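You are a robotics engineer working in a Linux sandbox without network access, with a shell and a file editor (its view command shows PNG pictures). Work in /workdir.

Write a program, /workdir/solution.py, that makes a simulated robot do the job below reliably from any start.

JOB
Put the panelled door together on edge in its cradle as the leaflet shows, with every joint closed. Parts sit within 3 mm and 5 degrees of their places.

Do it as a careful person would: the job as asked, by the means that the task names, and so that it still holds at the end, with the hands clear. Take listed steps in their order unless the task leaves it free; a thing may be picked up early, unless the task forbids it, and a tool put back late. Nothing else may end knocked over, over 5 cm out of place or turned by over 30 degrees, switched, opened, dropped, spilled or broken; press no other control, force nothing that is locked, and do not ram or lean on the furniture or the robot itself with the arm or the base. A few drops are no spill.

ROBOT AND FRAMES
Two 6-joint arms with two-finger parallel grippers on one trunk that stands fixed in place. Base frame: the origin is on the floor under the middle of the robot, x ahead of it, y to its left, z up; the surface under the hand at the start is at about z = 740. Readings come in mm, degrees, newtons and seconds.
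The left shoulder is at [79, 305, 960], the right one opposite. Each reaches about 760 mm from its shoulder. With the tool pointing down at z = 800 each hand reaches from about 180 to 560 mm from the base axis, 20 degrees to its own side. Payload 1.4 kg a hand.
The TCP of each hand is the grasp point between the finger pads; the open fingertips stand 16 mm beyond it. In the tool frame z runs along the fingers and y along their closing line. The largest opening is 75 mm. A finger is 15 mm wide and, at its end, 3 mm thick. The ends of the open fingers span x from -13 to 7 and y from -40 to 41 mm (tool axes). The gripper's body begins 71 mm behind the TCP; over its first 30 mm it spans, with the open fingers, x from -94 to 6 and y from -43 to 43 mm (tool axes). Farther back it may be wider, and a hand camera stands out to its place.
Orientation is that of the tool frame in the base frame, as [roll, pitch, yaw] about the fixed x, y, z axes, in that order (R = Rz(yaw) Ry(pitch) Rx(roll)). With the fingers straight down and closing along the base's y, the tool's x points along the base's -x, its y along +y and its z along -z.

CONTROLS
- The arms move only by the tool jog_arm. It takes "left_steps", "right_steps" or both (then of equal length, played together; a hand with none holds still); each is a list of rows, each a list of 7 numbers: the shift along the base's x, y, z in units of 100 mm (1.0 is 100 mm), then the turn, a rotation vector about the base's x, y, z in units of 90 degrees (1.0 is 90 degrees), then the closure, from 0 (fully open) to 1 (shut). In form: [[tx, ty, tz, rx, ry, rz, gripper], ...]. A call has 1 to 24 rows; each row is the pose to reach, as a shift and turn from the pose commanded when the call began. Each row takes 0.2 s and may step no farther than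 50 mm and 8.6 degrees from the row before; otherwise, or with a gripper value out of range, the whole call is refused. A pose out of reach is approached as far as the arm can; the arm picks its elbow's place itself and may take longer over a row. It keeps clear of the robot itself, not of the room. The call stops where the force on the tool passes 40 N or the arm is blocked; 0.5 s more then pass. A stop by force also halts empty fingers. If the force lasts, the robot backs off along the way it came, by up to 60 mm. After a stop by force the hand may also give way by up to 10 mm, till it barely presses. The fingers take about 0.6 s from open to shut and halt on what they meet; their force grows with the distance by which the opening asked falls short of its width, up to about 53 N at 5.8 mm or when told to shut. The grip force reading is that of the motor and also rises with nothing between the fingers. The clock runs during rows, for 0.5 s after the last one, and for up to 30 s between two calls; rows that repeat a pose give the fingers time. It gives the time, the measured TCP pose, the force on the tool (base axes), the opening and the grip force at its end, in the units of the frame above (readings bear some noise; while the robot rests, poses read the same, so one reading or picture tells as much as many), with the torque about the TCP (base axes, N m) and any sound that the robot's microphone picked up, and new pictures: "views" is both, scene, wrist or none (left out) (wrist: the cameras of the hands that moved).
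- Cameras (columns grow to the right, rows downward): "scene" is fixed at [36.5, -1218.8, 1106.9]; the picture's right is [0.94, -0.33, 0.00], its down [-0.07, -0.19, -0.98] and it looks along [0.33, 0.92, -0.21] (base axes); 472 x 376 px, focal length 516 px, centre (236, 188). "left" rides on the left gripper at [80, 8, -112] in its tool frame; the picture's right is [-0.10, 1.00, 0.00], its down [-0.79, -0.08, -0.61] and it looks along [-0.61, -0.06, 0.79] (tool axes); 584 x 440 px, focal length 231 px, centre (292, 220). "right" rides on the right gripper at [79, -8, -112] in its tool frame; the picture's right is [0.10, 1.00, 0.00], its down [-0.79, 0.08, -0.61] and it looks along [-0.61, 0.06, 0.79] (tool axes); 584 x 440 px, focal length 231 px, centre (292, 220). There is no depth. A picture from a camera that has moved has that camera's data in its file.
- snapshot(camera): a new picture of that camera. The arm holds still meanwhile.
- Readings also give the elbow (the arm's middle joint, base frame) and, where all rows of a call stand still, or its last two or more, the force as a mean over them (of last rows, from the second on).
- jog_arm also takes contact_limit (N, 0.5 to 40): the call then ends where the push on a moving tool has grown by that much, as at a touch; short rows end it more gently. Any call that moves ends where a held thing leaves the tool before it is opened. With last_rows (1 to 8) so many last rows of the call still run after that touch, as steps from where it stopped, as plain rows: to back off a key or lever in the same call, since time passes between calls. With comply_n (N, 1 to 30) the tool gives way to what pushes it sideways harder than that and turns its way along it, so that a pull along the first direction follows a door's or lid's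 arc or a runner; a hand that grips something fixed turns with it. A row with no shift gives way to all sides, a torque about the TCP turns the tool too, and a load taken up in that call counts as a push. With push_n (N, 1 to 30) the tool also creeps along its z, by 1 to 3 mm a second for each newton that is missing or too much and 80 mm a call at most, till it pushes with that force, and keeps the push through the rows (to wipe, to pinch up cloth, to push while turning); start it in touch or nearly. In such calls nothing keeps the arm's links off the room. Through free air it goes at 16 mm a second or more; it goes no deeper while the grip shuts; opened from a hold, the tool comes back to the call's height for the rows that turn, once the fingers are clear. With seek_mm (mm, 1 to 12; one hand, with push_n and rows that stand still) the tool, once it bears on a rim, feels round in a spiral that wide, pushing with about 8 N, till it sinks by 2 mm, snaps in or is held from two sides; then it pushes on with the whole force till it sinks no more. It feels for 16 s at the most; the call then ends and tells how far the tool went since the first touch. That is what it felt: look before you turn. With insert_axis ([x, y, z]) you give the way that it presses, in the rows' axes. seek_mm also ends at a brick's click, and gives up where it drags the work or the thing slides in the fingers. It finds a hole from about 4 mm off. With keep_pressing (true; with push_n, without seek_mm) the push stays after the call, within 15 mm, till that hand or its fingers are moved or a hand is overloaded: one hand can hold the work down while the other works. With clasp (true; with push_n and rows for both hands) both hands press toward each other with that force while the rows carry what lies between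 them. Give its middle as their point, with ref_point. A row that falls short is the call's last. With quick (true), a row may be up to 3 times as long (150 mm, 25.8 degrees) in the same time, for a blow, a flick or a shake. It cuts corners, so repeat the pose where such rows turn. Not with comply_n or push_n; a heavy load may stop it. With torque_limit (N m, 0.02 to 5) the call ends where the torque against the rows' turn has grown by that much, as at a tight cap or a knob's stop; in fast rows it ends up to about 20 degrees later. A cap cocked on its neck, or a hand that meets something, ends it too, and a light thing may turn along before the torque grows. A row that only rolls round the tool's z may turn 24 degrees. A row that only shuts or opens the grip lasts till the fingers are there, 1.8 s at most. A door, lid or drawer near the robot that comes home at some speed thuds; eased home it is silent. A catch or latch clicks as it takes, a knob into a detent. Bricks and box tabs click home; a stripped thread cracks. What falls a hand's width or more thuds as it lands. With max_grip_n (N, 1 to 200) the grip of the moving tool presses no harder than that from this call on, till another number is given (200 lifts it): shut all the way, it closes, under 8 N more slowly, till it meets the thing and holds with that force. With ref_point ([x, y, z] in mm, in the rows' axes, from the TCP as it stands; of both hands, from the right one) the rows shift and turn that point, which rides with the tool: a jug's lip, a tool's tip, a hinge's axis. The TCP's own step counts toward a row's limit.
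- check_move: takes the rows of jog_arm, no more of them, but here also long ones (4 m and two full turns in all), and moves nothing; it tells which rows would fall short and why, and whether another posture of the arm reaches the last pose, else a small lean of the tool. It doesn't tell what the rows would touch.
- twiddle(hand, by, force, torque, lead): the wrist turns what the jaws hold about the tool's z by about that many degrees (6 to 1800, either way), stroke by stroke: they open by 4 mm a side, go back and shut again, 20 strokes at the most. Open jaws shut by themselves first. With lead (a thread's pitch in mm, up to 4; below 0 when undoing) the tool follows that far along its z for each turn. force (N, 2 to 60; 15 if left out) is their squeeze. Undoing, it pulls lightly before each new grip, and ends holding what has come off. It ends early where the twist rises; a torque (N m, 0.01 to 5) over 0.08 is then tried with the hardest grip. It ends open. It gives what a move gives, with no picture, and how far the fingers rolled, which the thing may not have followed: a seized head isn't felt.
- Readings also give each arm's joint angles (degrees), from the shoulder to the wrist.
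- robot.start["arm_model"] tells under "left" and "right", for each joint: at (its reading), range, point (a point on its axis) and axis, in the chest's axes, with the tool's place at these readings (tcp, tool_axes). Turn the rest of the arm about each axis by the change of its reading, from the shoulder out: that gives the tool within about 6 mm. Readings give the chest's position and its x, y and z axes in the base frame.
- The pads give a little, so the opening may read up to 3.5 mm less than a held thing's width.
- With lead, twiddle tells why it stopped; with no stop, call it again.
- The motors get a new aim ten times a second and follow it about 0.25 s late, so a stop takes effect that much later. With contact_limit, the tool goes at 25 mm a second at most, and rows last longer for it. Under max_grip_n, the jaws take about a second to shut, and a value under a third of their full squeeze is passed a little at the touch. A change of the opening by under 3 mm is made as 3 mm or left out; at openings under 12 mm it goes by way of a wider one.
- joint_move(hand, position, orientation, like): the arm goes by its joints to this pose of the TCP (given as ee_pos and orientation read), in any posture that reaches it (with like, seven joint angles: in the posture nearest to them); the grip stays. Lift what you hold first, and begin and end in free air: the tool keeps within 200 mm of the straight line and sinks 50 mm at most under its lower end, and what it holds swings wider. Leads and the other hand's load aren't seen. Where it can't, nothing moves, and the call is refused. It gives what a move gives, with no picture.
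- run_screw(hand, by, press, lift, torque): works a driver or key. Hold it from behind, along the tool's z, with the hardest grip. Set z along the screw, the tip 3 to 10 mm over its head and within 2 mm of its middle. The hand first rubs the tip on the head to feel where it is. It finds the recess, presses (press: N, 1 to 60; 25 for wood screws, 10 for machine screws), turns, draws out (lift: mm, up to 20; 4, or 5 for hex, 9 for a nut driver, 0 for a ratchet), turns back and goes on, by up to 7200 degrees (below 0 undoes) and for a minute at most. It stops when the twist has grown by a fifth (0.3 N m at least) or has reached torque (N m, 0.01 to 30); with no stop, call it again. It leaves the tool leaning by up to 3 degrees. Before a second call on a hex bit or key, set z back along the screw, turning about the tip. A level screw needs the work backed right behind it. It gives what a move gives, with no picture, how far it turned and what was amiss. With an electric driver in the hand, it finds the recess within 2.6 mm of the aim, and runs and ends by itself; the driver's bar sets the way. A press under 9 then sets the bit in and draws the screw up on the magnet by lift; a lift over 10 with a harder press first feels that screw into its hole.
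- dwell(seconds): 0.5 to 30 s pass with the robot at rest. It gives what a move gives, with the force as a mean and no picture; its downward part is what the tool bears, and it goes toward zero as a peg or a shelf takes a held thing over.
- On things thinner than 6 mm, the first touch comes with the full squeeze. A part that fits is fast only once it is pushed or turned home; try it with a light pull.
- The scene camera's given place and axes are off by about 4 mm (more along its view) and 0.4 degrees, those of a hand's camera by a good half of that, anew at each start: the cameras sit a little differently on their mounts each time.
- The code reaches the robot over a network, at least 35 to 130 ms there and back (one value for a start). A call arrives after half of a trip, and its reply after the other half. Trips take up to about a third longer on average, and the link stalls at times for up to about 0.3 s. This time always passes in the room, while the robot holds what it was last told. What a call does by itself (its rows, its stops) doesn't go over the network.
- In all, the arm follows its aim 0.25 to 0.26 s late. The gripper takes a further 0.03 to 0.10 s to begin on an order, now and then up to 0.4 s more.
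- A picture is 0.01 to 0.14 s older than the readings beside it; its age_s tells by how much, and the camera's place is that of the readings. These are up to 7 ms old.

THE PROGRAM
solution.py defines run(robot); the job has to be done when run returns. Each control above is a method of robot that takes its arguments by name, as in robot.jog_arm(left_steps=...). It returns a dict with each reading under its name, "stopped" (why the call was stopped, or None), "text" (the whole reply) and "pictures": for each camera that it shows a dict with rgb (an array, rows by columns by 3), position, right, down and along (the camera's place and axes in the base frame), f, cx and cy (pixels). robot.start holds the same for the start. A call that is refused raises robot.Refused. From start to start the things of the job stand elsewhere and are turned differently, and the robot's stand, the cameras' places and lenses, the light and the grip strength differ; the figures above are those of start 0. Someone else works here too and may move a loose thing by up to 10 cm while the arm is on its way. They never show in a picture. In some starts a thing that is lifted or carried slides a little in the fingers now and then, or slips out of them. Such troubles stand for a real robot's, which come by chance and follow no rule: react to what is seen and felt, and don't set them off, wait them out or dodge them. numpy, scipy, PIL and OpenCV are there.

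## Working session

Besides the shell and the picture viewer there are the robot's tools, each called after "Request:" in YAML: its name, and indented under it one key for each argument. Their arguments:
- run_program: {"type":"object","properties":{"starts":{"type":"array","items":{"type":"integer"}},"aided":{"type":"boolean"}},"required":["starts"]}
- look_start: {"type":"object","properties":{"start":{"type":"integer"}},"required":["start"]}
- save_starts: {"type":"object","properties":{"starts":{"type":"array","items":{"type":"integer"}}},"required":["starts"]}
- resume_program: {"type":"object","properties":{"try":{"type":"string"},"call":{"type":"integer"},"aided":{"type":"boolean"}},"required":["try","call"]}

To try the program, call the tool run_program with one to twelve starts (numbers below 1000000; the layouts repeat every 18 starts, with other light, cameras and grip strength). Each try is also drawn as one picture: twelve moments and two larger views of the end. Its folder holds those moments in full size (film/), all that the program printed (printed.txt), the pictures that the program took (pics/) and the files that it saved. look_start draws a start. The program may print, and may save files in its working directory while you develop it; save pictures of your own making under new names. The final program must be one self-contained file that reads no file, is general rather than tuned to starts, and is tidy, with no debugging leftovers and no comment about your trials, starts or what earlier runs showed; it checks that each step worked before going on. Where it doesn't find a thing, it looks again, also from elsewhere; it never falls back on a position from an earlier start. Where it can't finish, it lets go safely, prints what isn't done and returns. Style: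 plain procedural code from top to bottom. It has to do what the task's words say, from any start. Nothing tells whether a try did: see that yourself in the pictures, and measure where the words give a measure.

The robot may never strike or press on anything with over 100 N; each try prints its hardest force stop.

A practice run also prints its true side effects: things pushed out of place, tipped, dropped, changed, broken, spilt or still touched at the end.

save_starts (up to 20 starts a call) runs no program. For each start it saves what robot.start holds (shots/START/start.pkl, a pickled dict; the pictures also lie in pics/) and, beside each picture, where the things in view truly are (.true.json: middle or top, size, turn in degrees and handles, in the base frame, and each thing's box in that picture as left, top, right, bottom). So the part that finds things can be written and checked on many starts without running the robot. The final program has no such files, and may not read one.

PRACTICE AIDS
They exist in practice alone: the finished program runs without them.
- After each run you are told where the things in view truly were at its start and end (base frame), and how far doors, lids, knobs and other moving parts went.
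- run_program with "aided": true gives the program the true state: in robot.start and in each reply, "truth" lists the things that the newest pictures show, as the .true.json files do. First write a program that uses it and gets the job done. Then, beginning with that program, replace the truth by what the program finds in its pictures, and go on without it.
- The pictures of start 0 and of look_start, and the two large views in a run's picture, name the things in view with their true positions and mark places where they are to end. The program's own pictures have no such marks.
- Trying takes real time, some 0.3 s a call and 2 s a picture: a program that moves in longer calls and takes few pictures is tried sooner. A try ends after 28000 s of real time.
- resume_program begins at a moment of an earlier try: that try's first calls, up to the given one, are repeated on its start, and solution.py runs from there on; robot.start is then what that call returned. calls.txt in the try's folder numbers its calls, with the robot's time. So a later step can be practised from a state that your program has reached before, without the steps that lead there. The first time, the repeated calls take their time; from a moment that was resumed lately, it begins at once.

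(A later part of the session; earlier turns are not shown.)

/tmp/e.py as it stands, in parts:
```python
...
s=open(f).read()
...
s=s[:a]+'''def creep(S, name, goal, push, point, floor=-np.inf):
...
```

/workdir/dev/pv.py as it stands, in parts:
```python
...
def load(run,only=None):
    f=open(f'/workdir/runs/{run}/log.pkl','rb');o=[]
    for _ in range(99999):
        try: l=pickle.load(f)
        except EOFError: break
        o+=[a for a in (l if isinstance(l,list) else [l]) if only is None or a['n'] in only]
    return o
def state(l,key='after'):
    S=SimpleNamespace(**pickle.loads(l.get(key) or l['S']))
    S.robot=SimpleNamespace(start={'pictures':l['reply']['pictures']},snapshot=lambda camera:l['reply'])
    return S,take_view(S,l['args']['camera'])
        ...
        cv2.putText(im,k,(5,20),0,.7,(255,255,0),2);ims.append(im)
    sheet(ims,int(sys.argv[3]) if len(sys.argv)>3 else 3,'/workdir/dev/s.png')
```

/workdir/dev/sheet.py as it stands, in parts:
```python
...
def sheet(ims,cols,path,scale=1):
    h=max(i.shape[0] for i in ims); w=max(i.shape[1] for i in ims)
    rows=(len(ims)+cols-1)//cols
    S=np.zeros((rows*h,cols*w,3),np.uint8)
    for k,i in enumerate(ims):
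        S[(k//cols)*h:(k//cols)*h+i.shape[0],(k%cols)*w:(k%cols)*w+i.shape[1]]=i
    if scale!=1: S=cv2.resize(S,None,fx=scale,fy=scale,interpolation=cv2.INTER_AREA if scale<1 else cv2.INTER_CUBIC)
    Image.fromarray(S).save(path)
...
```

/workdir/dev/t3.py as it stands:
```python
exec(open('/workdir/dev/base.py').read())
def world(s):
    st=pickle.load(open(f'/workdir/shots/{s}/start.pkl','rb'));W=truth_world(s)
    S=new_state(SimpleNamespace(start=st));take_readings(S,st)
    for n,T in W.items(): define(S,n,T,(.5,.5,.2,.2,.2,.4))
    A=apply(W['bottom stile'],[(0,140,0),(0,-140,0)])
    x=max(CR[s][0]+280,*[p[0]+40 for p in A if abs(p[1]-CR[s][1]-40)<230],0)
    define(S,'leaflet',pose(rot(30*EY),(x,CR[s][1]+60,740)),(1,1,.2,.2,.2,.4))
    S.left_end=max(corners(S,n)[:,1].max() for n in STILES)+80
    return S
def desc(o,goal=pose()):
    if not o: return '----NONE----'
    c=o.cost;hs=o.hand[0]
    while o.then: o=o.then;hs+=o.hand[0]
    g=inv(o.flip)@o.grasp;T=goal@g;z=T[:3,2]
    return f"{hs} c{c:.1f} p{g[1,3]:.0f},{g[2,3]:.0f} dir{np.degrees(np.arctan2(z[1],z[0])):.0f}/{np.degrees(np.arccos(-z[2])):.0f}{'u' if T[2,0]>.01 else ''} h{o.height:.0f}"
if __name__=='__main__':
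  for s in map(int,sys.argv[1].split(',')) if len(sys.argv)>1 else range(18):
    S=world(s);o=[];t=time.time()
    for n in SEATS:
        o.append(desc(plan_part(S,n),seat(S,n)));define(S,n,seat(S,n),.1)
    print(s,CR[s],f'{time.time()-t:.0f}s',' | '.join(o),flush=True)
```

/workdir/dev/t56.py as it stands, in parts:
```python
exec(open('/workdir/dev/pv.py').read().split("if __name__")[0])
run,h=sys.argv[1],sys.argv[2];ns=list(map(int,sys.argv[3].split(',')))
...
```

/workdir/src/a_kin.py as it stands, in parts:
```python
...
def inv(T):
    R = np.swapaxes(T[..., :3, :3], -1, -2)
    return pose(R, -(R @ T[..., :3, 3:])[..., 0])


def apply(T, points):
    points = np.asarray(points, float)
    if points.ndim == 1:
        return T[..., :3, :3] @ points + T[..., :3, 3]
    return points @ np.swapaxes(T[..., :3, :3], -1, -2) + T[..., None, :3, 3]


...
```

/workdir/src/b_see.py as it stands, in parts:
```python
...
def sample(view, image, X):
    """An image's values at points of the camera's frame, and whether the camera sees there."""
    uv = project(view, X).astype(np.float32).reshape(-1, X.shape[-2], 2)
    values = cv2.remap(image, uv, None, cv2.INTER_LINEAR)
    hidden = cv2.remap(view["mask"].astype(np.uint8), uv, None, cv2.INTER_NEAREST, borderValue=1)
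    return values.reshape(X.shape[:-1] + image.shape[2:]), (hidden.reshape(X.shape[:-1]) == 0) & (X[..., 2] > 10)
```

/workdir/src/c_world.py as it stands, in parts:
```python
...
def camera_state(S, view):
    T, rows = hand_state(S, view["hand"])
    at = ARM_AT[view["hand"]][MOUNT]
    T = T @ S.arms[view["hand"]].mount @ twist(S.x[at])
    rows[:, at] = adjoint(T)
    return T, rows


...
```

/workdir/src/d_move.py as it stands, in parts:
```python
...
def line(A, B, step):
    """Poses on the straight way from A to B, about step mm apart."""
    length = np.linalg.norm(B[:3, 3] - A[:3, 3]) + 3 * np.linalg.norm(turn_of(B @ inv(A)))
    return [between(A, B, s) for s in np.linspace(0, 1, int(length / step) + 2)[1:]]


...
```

```bash
cd /workdir; cat dev/mock2.py; for r in 110 114 116 119; do echo == $r; grep -vE 'POKE|RUB|CREEP|PRESS|WATCH|PLACE|LOOK|REFIT' runs/037_start$r/out.txt | cut -c1-200 | tail -40; done
```

```text
# dry run: ideal arms, perfect knowledge (looks change nothing). mock2.py LAYOUT [maxcalls]
import pickle,sys,os,numpy as np
from scipy.spatial.transform import Rotation as Rot
sys.path.insert(0,'/workdir');sys.path.insert(0,'/workdir/dev');os.makedirs('/tmp/mock',exist_ok=True);os.chdir('/tmp/mock')
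import solution as M
B={};exec(open('/workdir/dev/t3.py').read().split('if __name__')[0],B)
L=int(sys.argv[1]);W=B['world'](L);MAX=int(sys.argv[2]) if len(sys.argv)>2 else 900
class R:
    class Refused(Exception): pass
    def __init__(s):
        s.start=pickle.load(open(f'/workdir/shots/{L}/start.pkl','rb'));s.T={h:M.read_pose(s.start,h) for h in M.HANDS};s.w={h:75. for h in M.HANDS};s.n=0;s.last={}
        s.m={h:M.inv(s.T[h])@M.camera_pose(s.start['pictures'][h]) for h in M.HANDS}
    def rep(s):
        s.n+=1
        if s.n>MAX: raise KeyboardInterrupt
        r={'stopped':None,'text':'','t':s.n}
        for h,T in s.T.items():
            a=M._G.S.arms[h];q=M.ik(h,T)-a.side*a.friction;T=M.fk(h,q)
            r.update({h+'_ee_pos':T[:3,3],h+'_orientation':Rot.from_matrix(T[:3,:3]).as_euler('xyz',degrees=True),h+'_width':s.w[h],h+'_force':[0,0,0]})
        return r
    def check_move(s,**k): return {'text':'every row is in reach'}
    def joint_move(s,**k): return s.rep()
    def jog_arm(s,**k):
        for h in M.HANDS:
            if h+'_steps' in k:
                r=np.array(k[h+'_steps'][-1]);s.T[h]=M.pose(M.rot(90*r[3:6])@s.T[h][:3,:3],s.T[h][:3,3]+100*r[:3])
                if r[6]<1: s.w[h]=75*(1-r[6]);s.last[h]=s.w[h]
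                else: s.w[h]=max(s.last[h]-18,10)
        return s.rep()
    def snapshot(s,camera):
        C=M.fk(camera,M._G.S.arms[camera].q)@s.m[camera];p=dict(s.start['pictures'][camera]);p.update(rgb=np.full_like(p['rgb'],90),right=C[:3,0],down=C[:3,1],along=C[:3,2],position=C[:3,3])
        return {'pictures':{camera:p},'text':'','stopped':None}
def fit(S,view,names,limit=40): return S.x,S.P,{n:(100,.8) for n in names}
def discover(S,view): S.missing=set()
_n=M._new0
def new(robot):
    S=_n(robot)
    for n in W.things: M.define(S,n,B['where'](W,n),(.5,.5,.2,.2,.2,.4))
    S.missing=set();S.sorted=True;S.left_end=W.left_end;return S
_fb=M.fills_bay
M.FRICTION=M.FRICTION*0;M.STIFFNESS=M.STIFFNESS*1e3;M.strain=lambda S,h:np.zeros(6);M.fit=fit;M.discover=discover;M._new0=new;M.fills_bay=lambda *a:_fb(*a) or True
M.run(R())
== 110
[215] plan second rail ----NONE----
[215] plan second rail ----NONE----
[215] MARK PRINT Trying again: no hand can bring the second rail to its place.
[215] TRACE turn_round:1475 < fetch:1526 < run:1935
[219] look left cradle:68/0.66 topile:74/1.12 
[223] look right holder:57/0.74 firnel:35/0.50 secnel:39/0.46 muntin:72/0.53 secail:113/0.74 
[223] MARK sorted t=374.6 cpu=30 real=288 checks=141
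[223] plan second rail ----NONE----
[223] plan second rail ----NONE----
[223] plan second rail ----NONE----
[223] MARK PRINT Trying again: no hand can bring the second rail to its place.
[223] TRACE turn_round:1475 < fetch:1526 < run:1935
[227] look left cradle:67/0.60 topile:75/1.11 
[231] look right holder:57/0.72 firnel:34/0.52 secnel:39/0.48 muntin:69/0.55 secail:111/0.71 
[231] MARK sorted t=383.4 cpu=31 real=295 checks=145
[231] plan second rail ----NONE----
[231] plan second rail ----NONE----
[231] plan second rail ----NONE----
[231] MARK PRINT Trying again: no hand can bring the second rail to its place.
[231] TRACE turn_round:1475 < fetch:1526 < run:1935
[235] look left cradle:67/0.57 topile:75/1.11 
[239] look right holder:57/0.74 firnel:33/0.55 secnel:39/0.52 muntin:70/0.54 secail:112/0.71 
[239] MARK sorted t=392.4 cpu=32 real=304 checks=149
[239] plan second rail ----NONE----
[239] plan second rail ----NONE----
[239] plan second rail ----NONE----
[239] MARK PRINT Trying again: no hand can bring the second rail to its place.
[239] TRACE turn_round:1475 < fetch:1526 < run:1935
[243] look left cradle:67/0.66 topile:75/1.11 
[247] look right holder:57/0.72 firnel:33/0.51 secnel:37/0.54 muntin:67/0.52 secail:109/0.73 
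[247] MARK sorted t=401.2 cpu=34 real=312 checks=153
[247] plan second rail ----NONE----
[247] plan second rail ----NONE----
[247] plan second rail ----NONE----
[247] MARK PRINT Trying again: no hand can bring the second rail to its place.
[247] TRACE turn_round:1475 < fetch:1526 < run:1935
[251] look left cradle:66/0.62 topile:75/1.10 
[255] look right holder:57/0.75 firnel:35/0.46 secnel:37/0.53 muntin:66/0.58 secail:109/0.73 
[255] MARK PRINT Not in place: second rail, muntin, first panel, second panel, top stile.
[255] MARK end t=410.1 cpu=35 real=322 checks=157
== 114
[603] MARK PRINT Trying again: I can't find the bottom stile.
[603] TRACE survey:1145 < find_missing:1159 < sort_sticks:1193 < fetch:1519 < run:1935
[607] look left cradle:123/0.80 topile:77/0.93 holder:38/0.67 secnel:17/0.62 
[612] look right firail:47/0.80 
[614] look left cradle:170/0.76 topile:72/0.97 
[616] look left cradle:171/0.82 topile:100/0.95 holder:72/0.69 firnel:10/0.61 secnel:22/0.61 
[618] look left cradle:111/0.76 topile:106/0.93 holder:30/0.75 firnel:4/0.75 secnel:41/0.66 
[621] look left cradle:214/0.79 topile:73/0.78 holder:37/0.71 firnel:19/0.63 secnel:27/0.48 
[623] look left cradle:238/0.81 topile:108/0.87 holder:52/0.74 firnel:52/0.61 secnel:43/0.57 muntin:5/0.70 secail:7/0.95 
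[625] look left cradle:183/0.80 topile:48/0.89 holder:49/0.82 firnel:51/0.59 secnel:40/0.48 muntin:120/0.79 firail:9/0.99 secail:35/0.85 
[627] look left cradle:123/0.87 topile:120/0.89 holder:11/0.64 secnel:6/0.50 muntin:75/0.73 firail:74/0.88 secail:67/0.89 
[630] look right cradle:94/0.84 holder:45/0.85 firnel:50/0.39 secnel:47/0.39 muntin:102/0.73 firail:97/0.93 secail:137/0.80 
[632] look right cradle:125/0.85 holder:47/0.87 firnel:42/0.35 secnel:38/0.50 muntin:146/0.78 firail:42/1.01 secail:112/0.85 
[634] look right cradle:250/0.85 topile:44/0.94 holder:54/0.77 firnel:28/0.73 secnel:48/0.75 muntin:37/0.72 secail:9/0.71 
[636] look right cradle:112/0.86 topile:73/0.97 holder:37/0.82 firnel:17/0.79 secnel:25/0.81 muntin:77/0.71 firail:85/0.84 secail:97/0.49 
[639] look left cradle:178/0.87 topile:83/0.95 holder:75/0.71 firnel:12/0.63 secnel:17/0.63 
[642] look left cradle:153/0.76 topile:80/0.75 
[644] look left cradle:103/0.73 topile:86/0.84 
[646] look left topile:59/0.96 holder:64/0.71 firnel:54/0.53 secnel:64/0.54 
[648] look left cradle:205/0.78 topile:94/0.89 holder:46/0.78 firnel:47/0.59 secnel:46/0.52 muntin:109/0.72 secail:92/0.88 
[651] look right holder:28/0.82 secnel:3/0.50 muntin:24/0.68 firail:69/0.59 
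[653] look right holder:53/0.84 firnel:46/0.40 secnel:53/0.54 muntin:19/0.75 
[655] look right cradle:14/1.05 holder:77/0.80 firnel:55/0.52 secnel:58/0.65 
[657] look right cradle:180/0.84 holder:39/0.73 firnel:8/0.89 muntin:101/0.48 firail:94/0.82 secail:142/0.61 
[660] look left cradle:141/0.80 topile:111/0.93 holder:9/0.90 
[663] look left cradle:144/0.83 topile:67/0.75 holder:44/0.69 firnel:53/0.63 secnel:46/0.52 muntin:26/0.72 secail:31/0.87 
[665] look left cradle:210/0.84 topile:101/0.88 holder:41/0.72 firnel:46/0.61 secnel:36/0.53 muntin:85/0.70 secail:55/0.90 
[667] look left cradle:159/0.85 topile:1/0.90 holder:47/0.80 firnel:43/0.61 secnel:33/0.53 muntin:143/0.75 firail:58/0.84 secail:47/0.91 
[669] look left cradle:177/0.85 topile:85/0.88 holder:24/0.81 firnel:4/0.44 secnel:32/0.61 muntin:49/0.68 firail:63/0.91 secail:52/0.91 
[672] look right cradle:109/0.88 holder:28/0.80 firnel:20/0.76 muntin:88/0.69 firail:47/0.95 secail:112/0.77 
[674] look right cradle:175/0.84 topile:17/0.97 holder:43/0.86 firnel:29/0.49 secnel:10/0.60 muntin:127/0.74 firail:43/0.87 secail:131/0.81 
[676] look right cradle:219/0.86 topile:77/0.95 holder:58/0.86 firnel:32/0.72 secnel:49/0.76 muntin:17/0.92 secail:2/1.00 
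[678] look right cradle:105/0.84 topile:61/0.94 holder:25/0.91 firnel:19/0.73 secnel:1/0.24 muntin:66/0.85 firail:93/0.86 secail:96/0.47 
[681] look left cradle:150/0.87 topile:93/0.97 
[681] MARK PRINT Trying again: I can't find the bottom stile.
[681] TRACE survey:1145 < find_missing:1159 < sort_sticks:1193 < fetch:1519 < run:1935
[685] look left cradle:153/0.87 topile:95/0.96 
[690] look right firail:52/0.81 
[690] MARK PRINT Not in place: bottom stile, first rail, second rail, muntin, first panel, second panel, top stile.
[690] MARK end t=1354.6 cpu=131 real=832 checks=392
== 116
[829] look left muntin:120/0.62 cradle:87/0.80 botile:130/0.72 holder:55/0.65 firnel:41/0.44 firail:97/0.62 secail:111/0.72 
[831] look left cradle:125/0.84 botile:66/0.72 holder:15/0.78 firnel:2/0.38 firail:65/0.53 topile:27/0.83 secail:72/0.53 
[834] look right muntin:8/0.71 cradle:80/0.79 botile:46/0.68 holder:16/0.84 secail:60/0.49 
[836] look right muntin:83/0.62 cradle:113/0.85 botile:65/0.67 holder:53/0.79 firnel:14/0.48 firail:21/0.63 secail:57/0.49 
[838] look right muntin:87/0.52 cradle:150/0.84 botile:77/0.67 holder:79/0.72 firnel:15/0.53 firail:52/0.68 topile:64/0.87 secail:62/0.49 
[840] look right cradle:67/0.82 botile:6/0.20 holder:13/0.88 topile:55/0.83 secail:35/0.44 
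[841] MARK PRINT Trying again: I can't find the second panel.
[841] TRACE survey:1145 < find_missing:1159 < sort_sticks:1193 < fetch:1519 < run:1935
[845] look left cradle:121/0.76 botile:33/0.57 firail:56/0.58 topile:51/0.68 
[849] look right holder:20/0.92 
[851] look left muntin:61/0.53 cradle:117/0.85 botile:88/0.68 holder:12/0.81 firnel:15/0.41 firail:6/0.59 topile:57/0.75 secail:91/0.80 
[853] look left muntin:63/0.58 cradle:157/0.82 botile:94/0.69 holder:61/0.71 firnel:12/0.48 firail:64/0.59 topile:110/0.84 secail:96/0.74 
[855] look left muntin:56/0.67 cradle:158/0.80 botile:128/0.71 holder:61/0.69 firnel:35/0.44 firail:88/0.62 topile:20/0.88 secail:108/0.75 
[857] look left muntin:37/0.61 cradle:114/0.84 botile:62/0.70 holder:2/0.84 firnel:1/0.40 firail:13/0.54 topile:88/0.89 secail:75/0.73 
[860] look right cradle:61/0.86 botile:5/0.31 holder:44/0.82 secail:7/0.55 
[862] look right muntin:7/0.70 cradle:92/0.84 botile:48/0.72 holder:56/0.80 secail:70/0.53 
[864] look right muntin:98/0.60 cradle:165/0.87 botile:86/0.68 holder:74/0.74 firnel:19/0.50 firail:60/0.67 topile:24/0.82 secail:71/0.52 
[866] look right muntin:5/0.48 cradle:68/0.87 botile:29/0.59 holder:33/0.74 firnel:10/0.42 firail:53/0.73 topile:58/0.80 
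[869] look left cradle:125/0.76 botile:56/0.60 firnel:8/0.30 firail:84/0.57 topile:61/0.76 
[871] look left muntin:94/0.54 cradle:108/0.75 botile:95/0.64 firnel:45/0.38 firail:87/0.59 topile:101/0.87 
[873] look left muntin:93/0.66 cradle:3/0.56 botile:66/0.79 holder:51/0.62 firnel:37/0.41 firail:93/0.57 topile:73/0.94 secail:156/0.71 
[875] look left muntin:38/0.57 cradle:137/0.80 botile:88/0.63 holder:63/0.69 firnel:27/0.40 firail:52/0.56 topile:87/0.88 secail:76/0.76 
[878] look right holder:59/0.74 
[880] look right holder:96/0.81 
[882] look right cradle:22/0.80 botile:8/0.37 holder:83/0.75 secail:79/0.48 
[884] look right muntin:85/0.61 cradle:110/0.85 botile:83/0.66 holder:38/0.69 secail:66/0.52 
[887] look left muntin:18/0.60 cradle:96/0.85 botile:59/0.66 holder:52/0.69 topile:24/0.73 secail:93/0.76 
[889] look left muntin:34/0.45 cradle:139/0.86 botile:87/0.68 holder:54/0.71 firnel:19/0.50 firail:60/0.58 topile:103/0.88 secail:85/0.72 
[891] look left muntin:120/0.65 cradle:90/0.83 botile:132/0.71 holder:53/0.67 firnel:42/0.44 firail:99/0.61 secail:109/0.71 
[893] look left cradle:129/0.85 botile:68/0.67 holder:15/0.82 firnel:2/0.48 firail:66/0.54 topile:27/0.87 secail:73/0.53 
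[896] look right muntin:6/0.77 cradle:81/0.85 botile:45/0.67 holder:16/0.81 secail:57/0.50 
[898] look right muntin:82/0.61 cradle:115/0.87 botile:67/0.65 holder:53/0.81 firnel:14/0.53 firail:21/0.65 secail:57/0.49 
[900] look right muntin:88/0.61 cradle:145/0.86 botile:77/0.66 holder:79/0.72 firnel:15/0.50 firail:51/0.68 topile:64/0.87 secail:65/0.50 
[902] look right cradle:66/0.81 botile:6/0.36 holder:12/0.97 topile:55/0.84 secail:34/0.47 
[903] MARK PRINT Trying again: I can't find the second panel.
[903] TRACE survey:1145 < find_missing:1159 < sort_sticks:1193 < fetch:1519 < run:1935
[907] look left cradle:121/0.76 botile:34/0.55 firail:56/0.62 topile:50/0.66 
[911] look right holder:23/0.95 
[911] MARK PRINT Not in place: second panel, top stile.
[911] MARK end t=1473.8 cpu=87 real=952 checks=552
== 119
[633] look right holder:49/0.93 firnel:41/0.81 secnel:36/0.42 
[636] look right cradle:169/0.62 topile:19/0.80 botile:195/0.60 firail:17/0.42 
[638] look right cradle:146/0.58 topile:54/0.71 botile:112/0.44 firail:235/0.64 
[640] look right cradle:133/0.75 botile:156/0.53 firail:1/0.71 secail:26/0.31 
[642] look right cradle:101/0.75 topile:82/0.77 botile:83/0.63 firail:208/0.54 
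[644] look right cradle:205/0.73 topile:40/0.89 botile:176/0.54 firail:44/0.64 secail:27/0.44 
[646] look right cradle:148/0.67 topile:42/0.71 botile:137/0.36 firail:172/0.65 
[650] look left cradle:89/0.83 topile:58/0.89 botile:60/0.62 firail:68/0.59 
[652] look left cradle:115/0.71 topile:101/0.79 botile:115/0.55 firail:66/0.57 secail:2/0.87 holder:6/0.99 
[654] look left cradle:184/0.72 topile:66/0.83 botile:129/0.61 firail:73/0.59 secail:100/0.69 holder:31/0.85 firnel:45/0.59 secnel:12/0.64 
[656] look left cradle:98/0.76 topile:46/0.80 botile:31/0.68 firail:49/0.56 secail:10/0.39 holder:26/0.87 firnel:44/0.65 secnel:14/0.62 
[659] look right cradle:104/0.71 botile:97/0.50 secail:72/0.48 holder:11/0.98 firnel:10/0.94 
[661] look right cradle:157/0.76 topile:3/0.53 botile:124/0.56 firail:88/0.61 secail:67/0.48 holder:43/0.93 firnel:44/0.60 secnel:23/0.60 
[663] look right cradle:181/0.77 topile:85/0.84 botile:141/0.62 firail:100/0.62 secail:59/0.62 holder:65/0.85 firnel:54/0.56 secnel:50/0.45 
[665] look right cradle:82/0.77 topile:77/0.77 botile:61/0.64 secail:53/0.63 holder:22/0.92 firnel:12/1.06 
[669] look right cradle:144/0.70 topile:67/0.69 botile:116/0.36 firail:220/0.64 
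[673] look left topile:114/0.87 
[675] look left cradle:12/0.91 topile:70/0.96 
[677] look left cradle:23/0.61 topile:47/0.83 botile:100/0.56 firail:108/0.57 
[679] look left cradle:161/0.70 topile:83/0.79 botile:128/0.60 firail:36/0.58 secail:85/0.77 holder:6/0.89 
[682] look right cradle:38/0.91 holder:44/0.92 firnel:42/0.90 secnel:34/0.49 
[684] look right cradle:73/0.81 botile:12/0.38 secail:57/0.34 holder:48/0.95 firnel:29/0.87 secnel:18/0.55 
[686] look right cradle:14/0.67 botile:128/0.62 secail:102/0.48 holder:62/0.83 firnel:57/0.55 secnel:50/0.45 
[688] look right cradle:152/0.75 topile:34/0.73 botile:120/0.59 firail:103/0.65 secail:16/0.35 holder:25/0.81 firnel:6/0.46 secnel:33/0.61 
[691] look right cradle:128/0.86 topile:62/0.84 botile:81/0.38 firail:123/0.63 secail:6/0.68 
[694] look left cradle:107/0.67 topile:23/0.89 botile:103/0.57 firail:63/0.58 secail:4/0.81 holder:1/0.95 
[696] look left cradle:137/0.74 topile:63/0.98 botile:99/0.59 firail:58/0.56 secail:87/0.68 holder:28/0.88 firnel:23/0.58 secnel:11/0.53 
[698] look left cradle:169/0.75 topile:63/0.84 botile:117/0.61 firail:73/0.57 secail:88/0.74 holder:24/0.87 firnel:40/0.60 secnel:12/0.66 
[700] look left cradle:68/0.83 topile:67/0.81 botile:52/0.58 firail:48/0.59 firnel:4/0.54 secnel:1/0.02 
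[703] look right cradle:129/0.74 topile:1/0.98 botile:107/0.57 firail:54/0.66 secail:35/0.49 holder:23/0.82 firnel:18/0.68 secnel:17/0.52 
[705] look right cradle:138/0.77 topile:49/0.72 botile:103/0.54 firail:82/0.65 secail:35/0.42 holder:43/0.91 firnel:12/0.79 secnel:33/0.80 
[707] look right cradle:166/0.76 topile:116/0.84 botile:135/0.63 firail:94/0.59 secail:57/0.64 holder:79/0.86 firnel:65/0.53 secnel:57/0.48 
[709] look right cradle:49/0.72 topile:44/0.82 botile:91/0.67 firail:2/0.34 secail:14/0.68 holder:38/0.90 firnel:37/0.63 secnel:16/0.54 
[713] look right cradle:134/0.69 topile:97/0.70 botile:79/0.51 firail:166/0.59 
[713] MARK PRINT Trying again: I can't find the muntin.
[713] TRACE survey:1145 < find_missing:1159 < sort_sticks:1193 < fetch:1519 < run:1935
[717] look left topile:107/0.96 
[721] look right cradle:134/0.69 topile:99/0.81 botile:78/0.54 firail:164/0.58 
[723] MARK PRINT Not in place: muntin, first panel, second panel, top stile.
[723] MARK end t=1320.9 cpu=115 real=870 checks=430
```

```bash
cd /workdir; grep -H 'slipped' runs/*/out.txt | sed 's/runs\///; s/\/out.txt//; s/MARK PRINT Trying again: the//' ; ls runs/037_start110; cat runs/037_start110/printed.txt | tail -30 | cut -c1-250; cat dev/t3.py; cat dev/lay.py
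```

```text
032_start45:[86]  first rail has slipped out of the right hand.
032_start45:[379]  top stile has slipped out of the left hand.
032_start47:[679]  second panel has slipped out of the right hand.
036_start60:[473]  bottom stile has slipped out of the left hand.
037_start110:[175]  second rail has slipped out of the right hand.
037_start113:[193]  muntin has slipped out of the right hand.
037_start114:[126]  bottom stile has slipped out of the left hand.
037_start116:[465]  second panel has slipped out of the right hand.
037_start118:[39]  bottom stile has slipped out of the left hand.
037_start118:[180]  second rail has slipped out of the right hand.
037_start119:[39]  bottom stile has slipped out of the right hand.
037_start119:[219]  muntin has slipped out of the right hand.
calls.txt
film
film.png
log.pkl
out.txt
pics
printed.txt
solution.py
state_122.pkl
state_124.pkl
state_138.pkl
state_160.pkl
state_165.pkl
state_174.pkl
state_195.pkl
state_207.pkl
state_215.pkl
state_223.pkl
state_231.pkl
state_239.pkl
state_247.pkl
state_255.pkl
state_27.pkl
state_38.pkl
Trying again: the second rail has slipped out of the right hand.
Trying again: no hand can bring the second rail to its place.
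Trying again: no hand can bring the second rail to its place.
Trying again: no hand can bring the second rail to its place.
Trying again: no hand can bring the second rail to its place.
Trying again: no hand can bring the second rail to its place.
Trying again: no hand can bring the second rail to its place.
Trying again: no hand can bring the second rail to its place.
Not in place: second rail, muntin, first panel, second panel, top stile.
exec(open('/workdir/dev/base.py').read())
def world(s):
    st=pickle.load(open(f'/workdir/shots/{s}/start.pkl','rb'));W=truth_world(s)
    S=new_state(SimpleNamespace(start=st));take_readings(S,st)
    for n,T in W.items(): define(S,n,T,(.5,.5,.2,.2,.2,.4))
    A=apply(W['bottom stile'],[(0,140,0),(0,-140,0)])
    x=max(CR[s][0]+280,*[p[0]+40 for p in A if abs(p[1]-CR[s][1]-40)<230],0)
    define(S,'leaflet',pose(rot(30*EY),(x,CR[s][1]+60,740)),(1,1,.2,.2,.2,.4))
    S.left_end=max(corners(S,n)[:,1].max() for n in STILES)+80
    return S
def desc(o,goal=pose()):
    if not o: return '----NONE----'
    c=o.cost;hs=o.hand[0]
    while o.then: o=o.then;hs+=o.hand[0]
    g=inv(o.flip)@o.grasp;T=goal@g;z=T[:3,2]
    return f"{hs} c{c:.1f} p{g[1,3]:.0f},{g[2,3]:.0f} dir{np.degrees(np.arctan2(z[1],z[0])):.0f}/{np.degrees(np.arccos(-z[2])):.0f}{'u' if T[2,0]>.01 else ''} h{o.height:.0f}"
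if __name__=='__main__':
  for s in map(int,sys.argv[1].split(',')) if len(sys.argv)>1 else range(18):
    S=world(s);o=[];t=time.time()
    for n in SEATS:
        o.append(desc(plan_part(S,n),seat(S,n)));define(S,n,seat(S,n),.1)
    print(s,CR[s],f'{time.time()-t:.0f}s',' | '.join(o),flush=True)
import json,glob
CR=[(470,-30),(370,70),(470,70),(470,-30),(420,170),(470,170),(470,120),(520,170),(520,170),(420,-30),(470,20),(520,-30),(470,20),(370,-30),(470,70),(420,120),(420,120),(370,120)]
def things(s):
    o={}
    for f in sorted(glob.glob(f'/workdir/shots/{s}/pics/000_*.true.json')):
        for a in json.load(open(f))['things']: o[(a['name'],*a['centre'])]=a
    return list(o.values())
if __name__=='__main__':
  for s in range(18):
    t=things(s)
    print(s,CR[s],' '.join(f"{a['name'].split()[-1][:3]}{'B' if a['tilt']==180 else ''}({a['centre'][0]:.0f},{a['centre'][1]:.0f},{a['yaw']:.0f})" for a in t if  a['name'] in('panel holder','walnut panel') or 'leaflet' in a['name']))
```

```bash
cd /workdir; grep -n -B6 -A12 'slipped' runs/032_start47/out.txt | cut -c1-170 | head -40;  grep -n -B6 -A10 'top stile has slipped' runs/032_start45/out.txt | cut -c1-170; tail -3 runs/032_start45/out.txt; ls runs/032_start47/film
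```

```text
562-[675] press [0. 0. 0.] d=-1.4 -6.2 156.1 t=-0.5 -0.6 0.3 F=-10 2 -4 w=9.0
563-[675]    watch d=-1.4 -6.2 156.1 t=-0.5 -0.6 0.3 F=-10 2 -4 w=9.0 tips 0.0,0.0 0.0,0.0 0.0,0.0
564-[677] look right cradle:12/0.66 topile:69/0.78 firail:28/0.49 firnel:12/0.36 secnel:22/0.26 
565-[677] plan second panel rlr c14.5 p0,52 dir89/75 h36
566-[677] MARK fetched second panel t=1331.6 cpu=131 real=941 checks=349
567-[679] STOPPED stopped in row 18 (right hand): the held thing left the tool; the commanded pose is now the measured one
568:[679] MARK PRINT Trying again: the second panel has slipped out of the right hand.
569-[679] TRACE notice_drop:715 < send:735 < move:759 < move:1916 < travel:780 < hand_over:1501 < run:1827
570-[683] look left topile:105/0.93 
571-[687] look right topile:71/0.82 firnel:5/0.04 LOST first rail
572-[692] look left cradle:94/0.83 botile:60/0.63 topile:43/0.86 firail:69/0.44 muntin:30/0.45 firnel:13/0.40 
573-[694] look left cradle:144/0.83 botile:81/0.68 topile:91/1.01 firail:57/0.52 muntin:47/0.42 secail:85/0.68 holder:11/0.84 firnel:23/0.41 
574-[696] look left cradle:165/0.84 botile:89/0.69 topile:71/0.80 firail:69/0.30 muntin:51/0.43 secail:89/0.67 holder:35/0.91 firnel:16/0.46 
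575-[698] look left cradle:79/0.80 botile:20/0.61 topile:59/0.83 firail:41/0.41 holder:21/0.88 firnel:4/0.42 
576-[701] look right cradle:120/0.80 botile:82/0.67 firail:6/0.44 muntin:97/0.56 secail:63/0.41 holder:5/0.93 
577-[703] look right cradle:144/0.79 botile:83/0.67 topile:32/0.85 muntin:80/0.58 secail:56/0.42 holder:48/0.82 firnel:22/0.50 LOST first rail
578-[705] look right cradle:157/0.80 botile:97/0.68 topile:102/0.85 muntin:83/0.39 secail:49/0.60 holder:76/0.86 firnel:20/0.55 LOST first rail
579-[707] look right cradle:37/0.83 botile:44/0.77 topile:65/0.83 secail:13/0.71 holder:45/0.86 LOST muntin
580-[710] look left cradle:12/0.88 topile:99/0.88 
247-[370] look left cradle:129/0.80 botile:44/0.61 topile:102/1.05 firail:123/0.56 muntin:2/0.65 firnel:6/0.06 
248-[373] look left cradle:132/0.80 botile:30/0.55 topile:97/1.07 firail:111/0.56 
249-[376] hold top stile left True F=0 1 2 w=19.7
250-[378] look left cradle:135/0.79 botile:29/0.60 topile:73/1.01 firail:116/0.55 
251-[378] MARK fetched top stile t=749.9 cpu=45 real=453 checks=216
252-[379] STOPPED stopped in row 6 (left hand): the held thing left the tool; the commanded pose is now the measured one
253:[379] MARK PRINT Trying again: the top stile has slipped out of the left hand.
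254-[379] TRACE notice_drop:715 < send:735 < move:759 < move:1916 < travel:780 < bring:1558 < put_in:1725 < run:1829
255-[383] look left cradle:138/0.77 botile:28/0.58 firail:140/0.53 muntin:2/0.36 holder:13/0.88 firnel:7/0.13 
256-[389] look right holder:97/0.88 
257-[391] look left cradle:133/0.83 botile:4/0.61 firail:1/0.70 
258-[393] look left cradle:133/0.75 botile:20/0.49 firail:43/0.48 
259-[395] look left cradle:110/0.79 botile:8/0.47 firail:10/0.52 
260-[398] look left cradle:101/0.85 botile:44/0.63 firail:72/0.65 muntin:7/0.54 
261-[400] look left cradle:128/0.86 botile:65/0.64 topile:94/0.69 firail:78/0.61 muntin:60/0.53 firnel:30/0.56 
262-[402] look left cradle:132/0.80 botile:97/0.67 topile:62/0.82 firail:96/0.57 muntin:85/0.50 secail:77/0.54 holder:12/0.94 firnel:34/0.29 secnel:27/0.50 
263-[404] look left cradle:132/0.85 botile:47/0.63 topile:103/0.91 firail:56/0.58 muntin:16/0.47 secail:55/0.60 holder:14/0.94 firnel:2/0.23 secnel:10/0.43 
[448] MARK checked 7 0.1/0.4 t=874.6 cpu=53 real=541 checks=253
[451] MARK PRINT The door is together.
[451] MARK end t=887.0 cpu=53 real=545 checks=256
00_0s.png
01_52s.png
02_98s.png
03_140s.png
04_219s.png
05_341s.png
06_530s.png
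07_693s.png
08_860s.png
09_1011s.png
10_1251s.png
11_1464s.png
```

View /workdir/runs/032_start47/film.png

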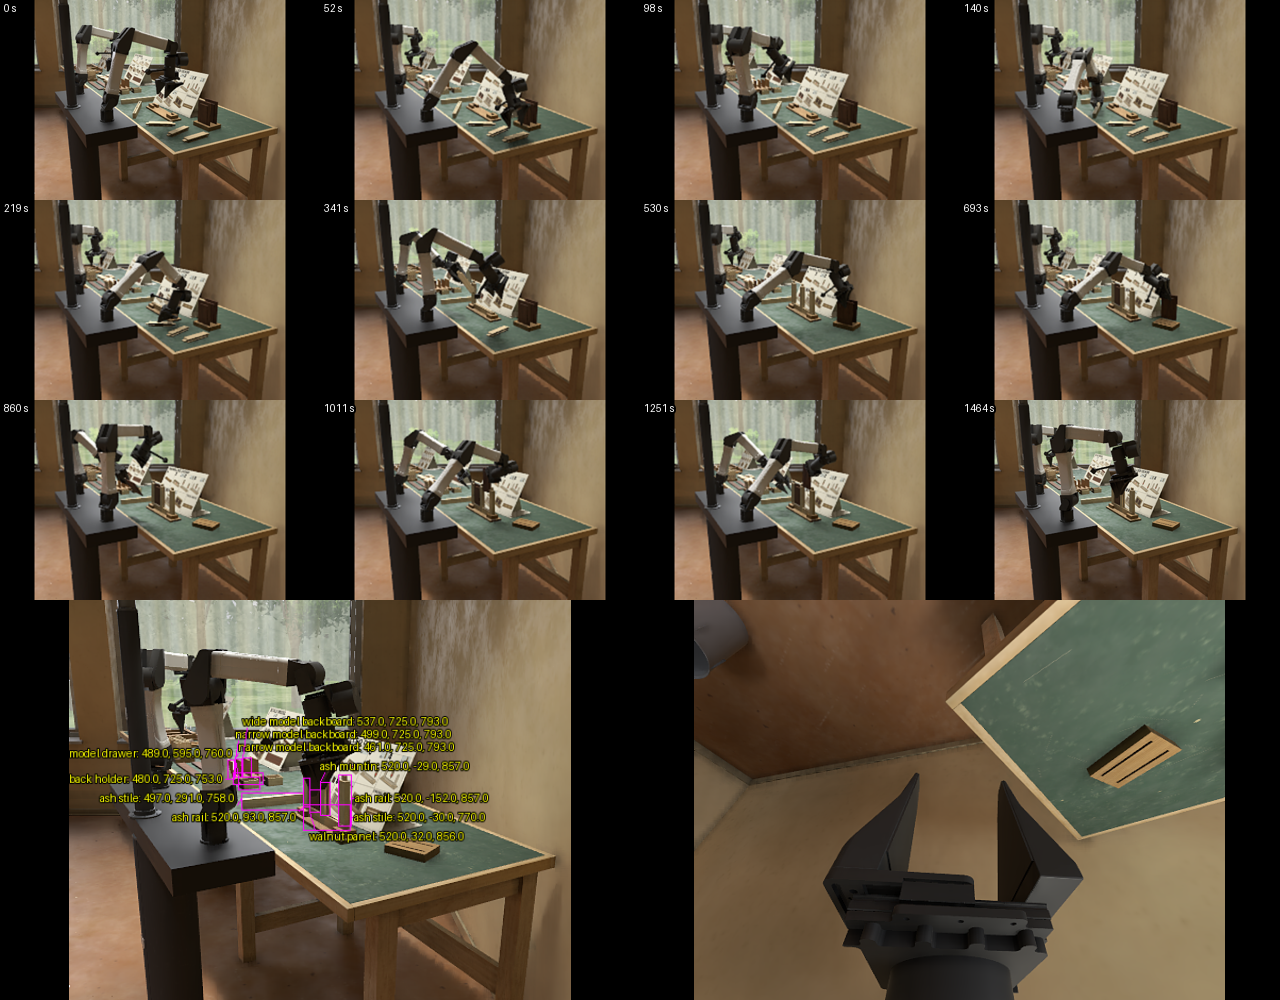

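```bash
cd /workdir; cat > dev/t58.py <<'EOF'
exec(open('/workdir/dev/pv.py').read().split("if __name__")[0])
ims=[]
for run in sys.argv[1:]:
    L=[l for l in load(run,range(1,30)) if l['name']=='snapshot' and 'after' in l]
    G=np.stack(np.meshgrid(np.arange(0,1000,2.5),np.arange(-900,900,2.5),[740.],indexing='ij'),-1)[:,:,0]
    acc=np.zeros(G.shape);best=np.full(G.shape[:2],1e9)
    for l in L:
        S,v=state(l);C=camera_state(S,v)[0];X=apply(inv(C),G);val,seen=sample(v,v['rgb'],X)
        d=np.linalg.norm(X,axis=-1)*(1+(np.abs(X[...,:2]).max(-1)/np.maximum(X[...,2],1))**2*.3)
        u=seen&(d<best);acc[u]=val[u];best[u]=d[u]
    im=np.ascontiguousarray((255*(acc/255)**.7).astype('u1')[::-1,::-1])
    for x in range(0,1000,100): cv2.line(im,(0,400-int(x/2.5)),(720,400-int(x/2.5)),(255,255,0) if x%500==0 else (90,90,255),1)
    for y in range(-800,900,200): cv2.line(im,(360-int(y/2.5),0),(360-int(y/2.5),400),(255,255,0) if y==0 else (90,90,255),1)
    cv2.putText(im,run,(5,20),0,.6,(255,255,255),2);ims.append(im)
sheet(ims,2,'/workdir/dev/s.png')
EOF
python3 dev/t58.py 037_start108 037_start109 037_start112 037_start115 037_start117 037_start119
```

```text
(no output)
```

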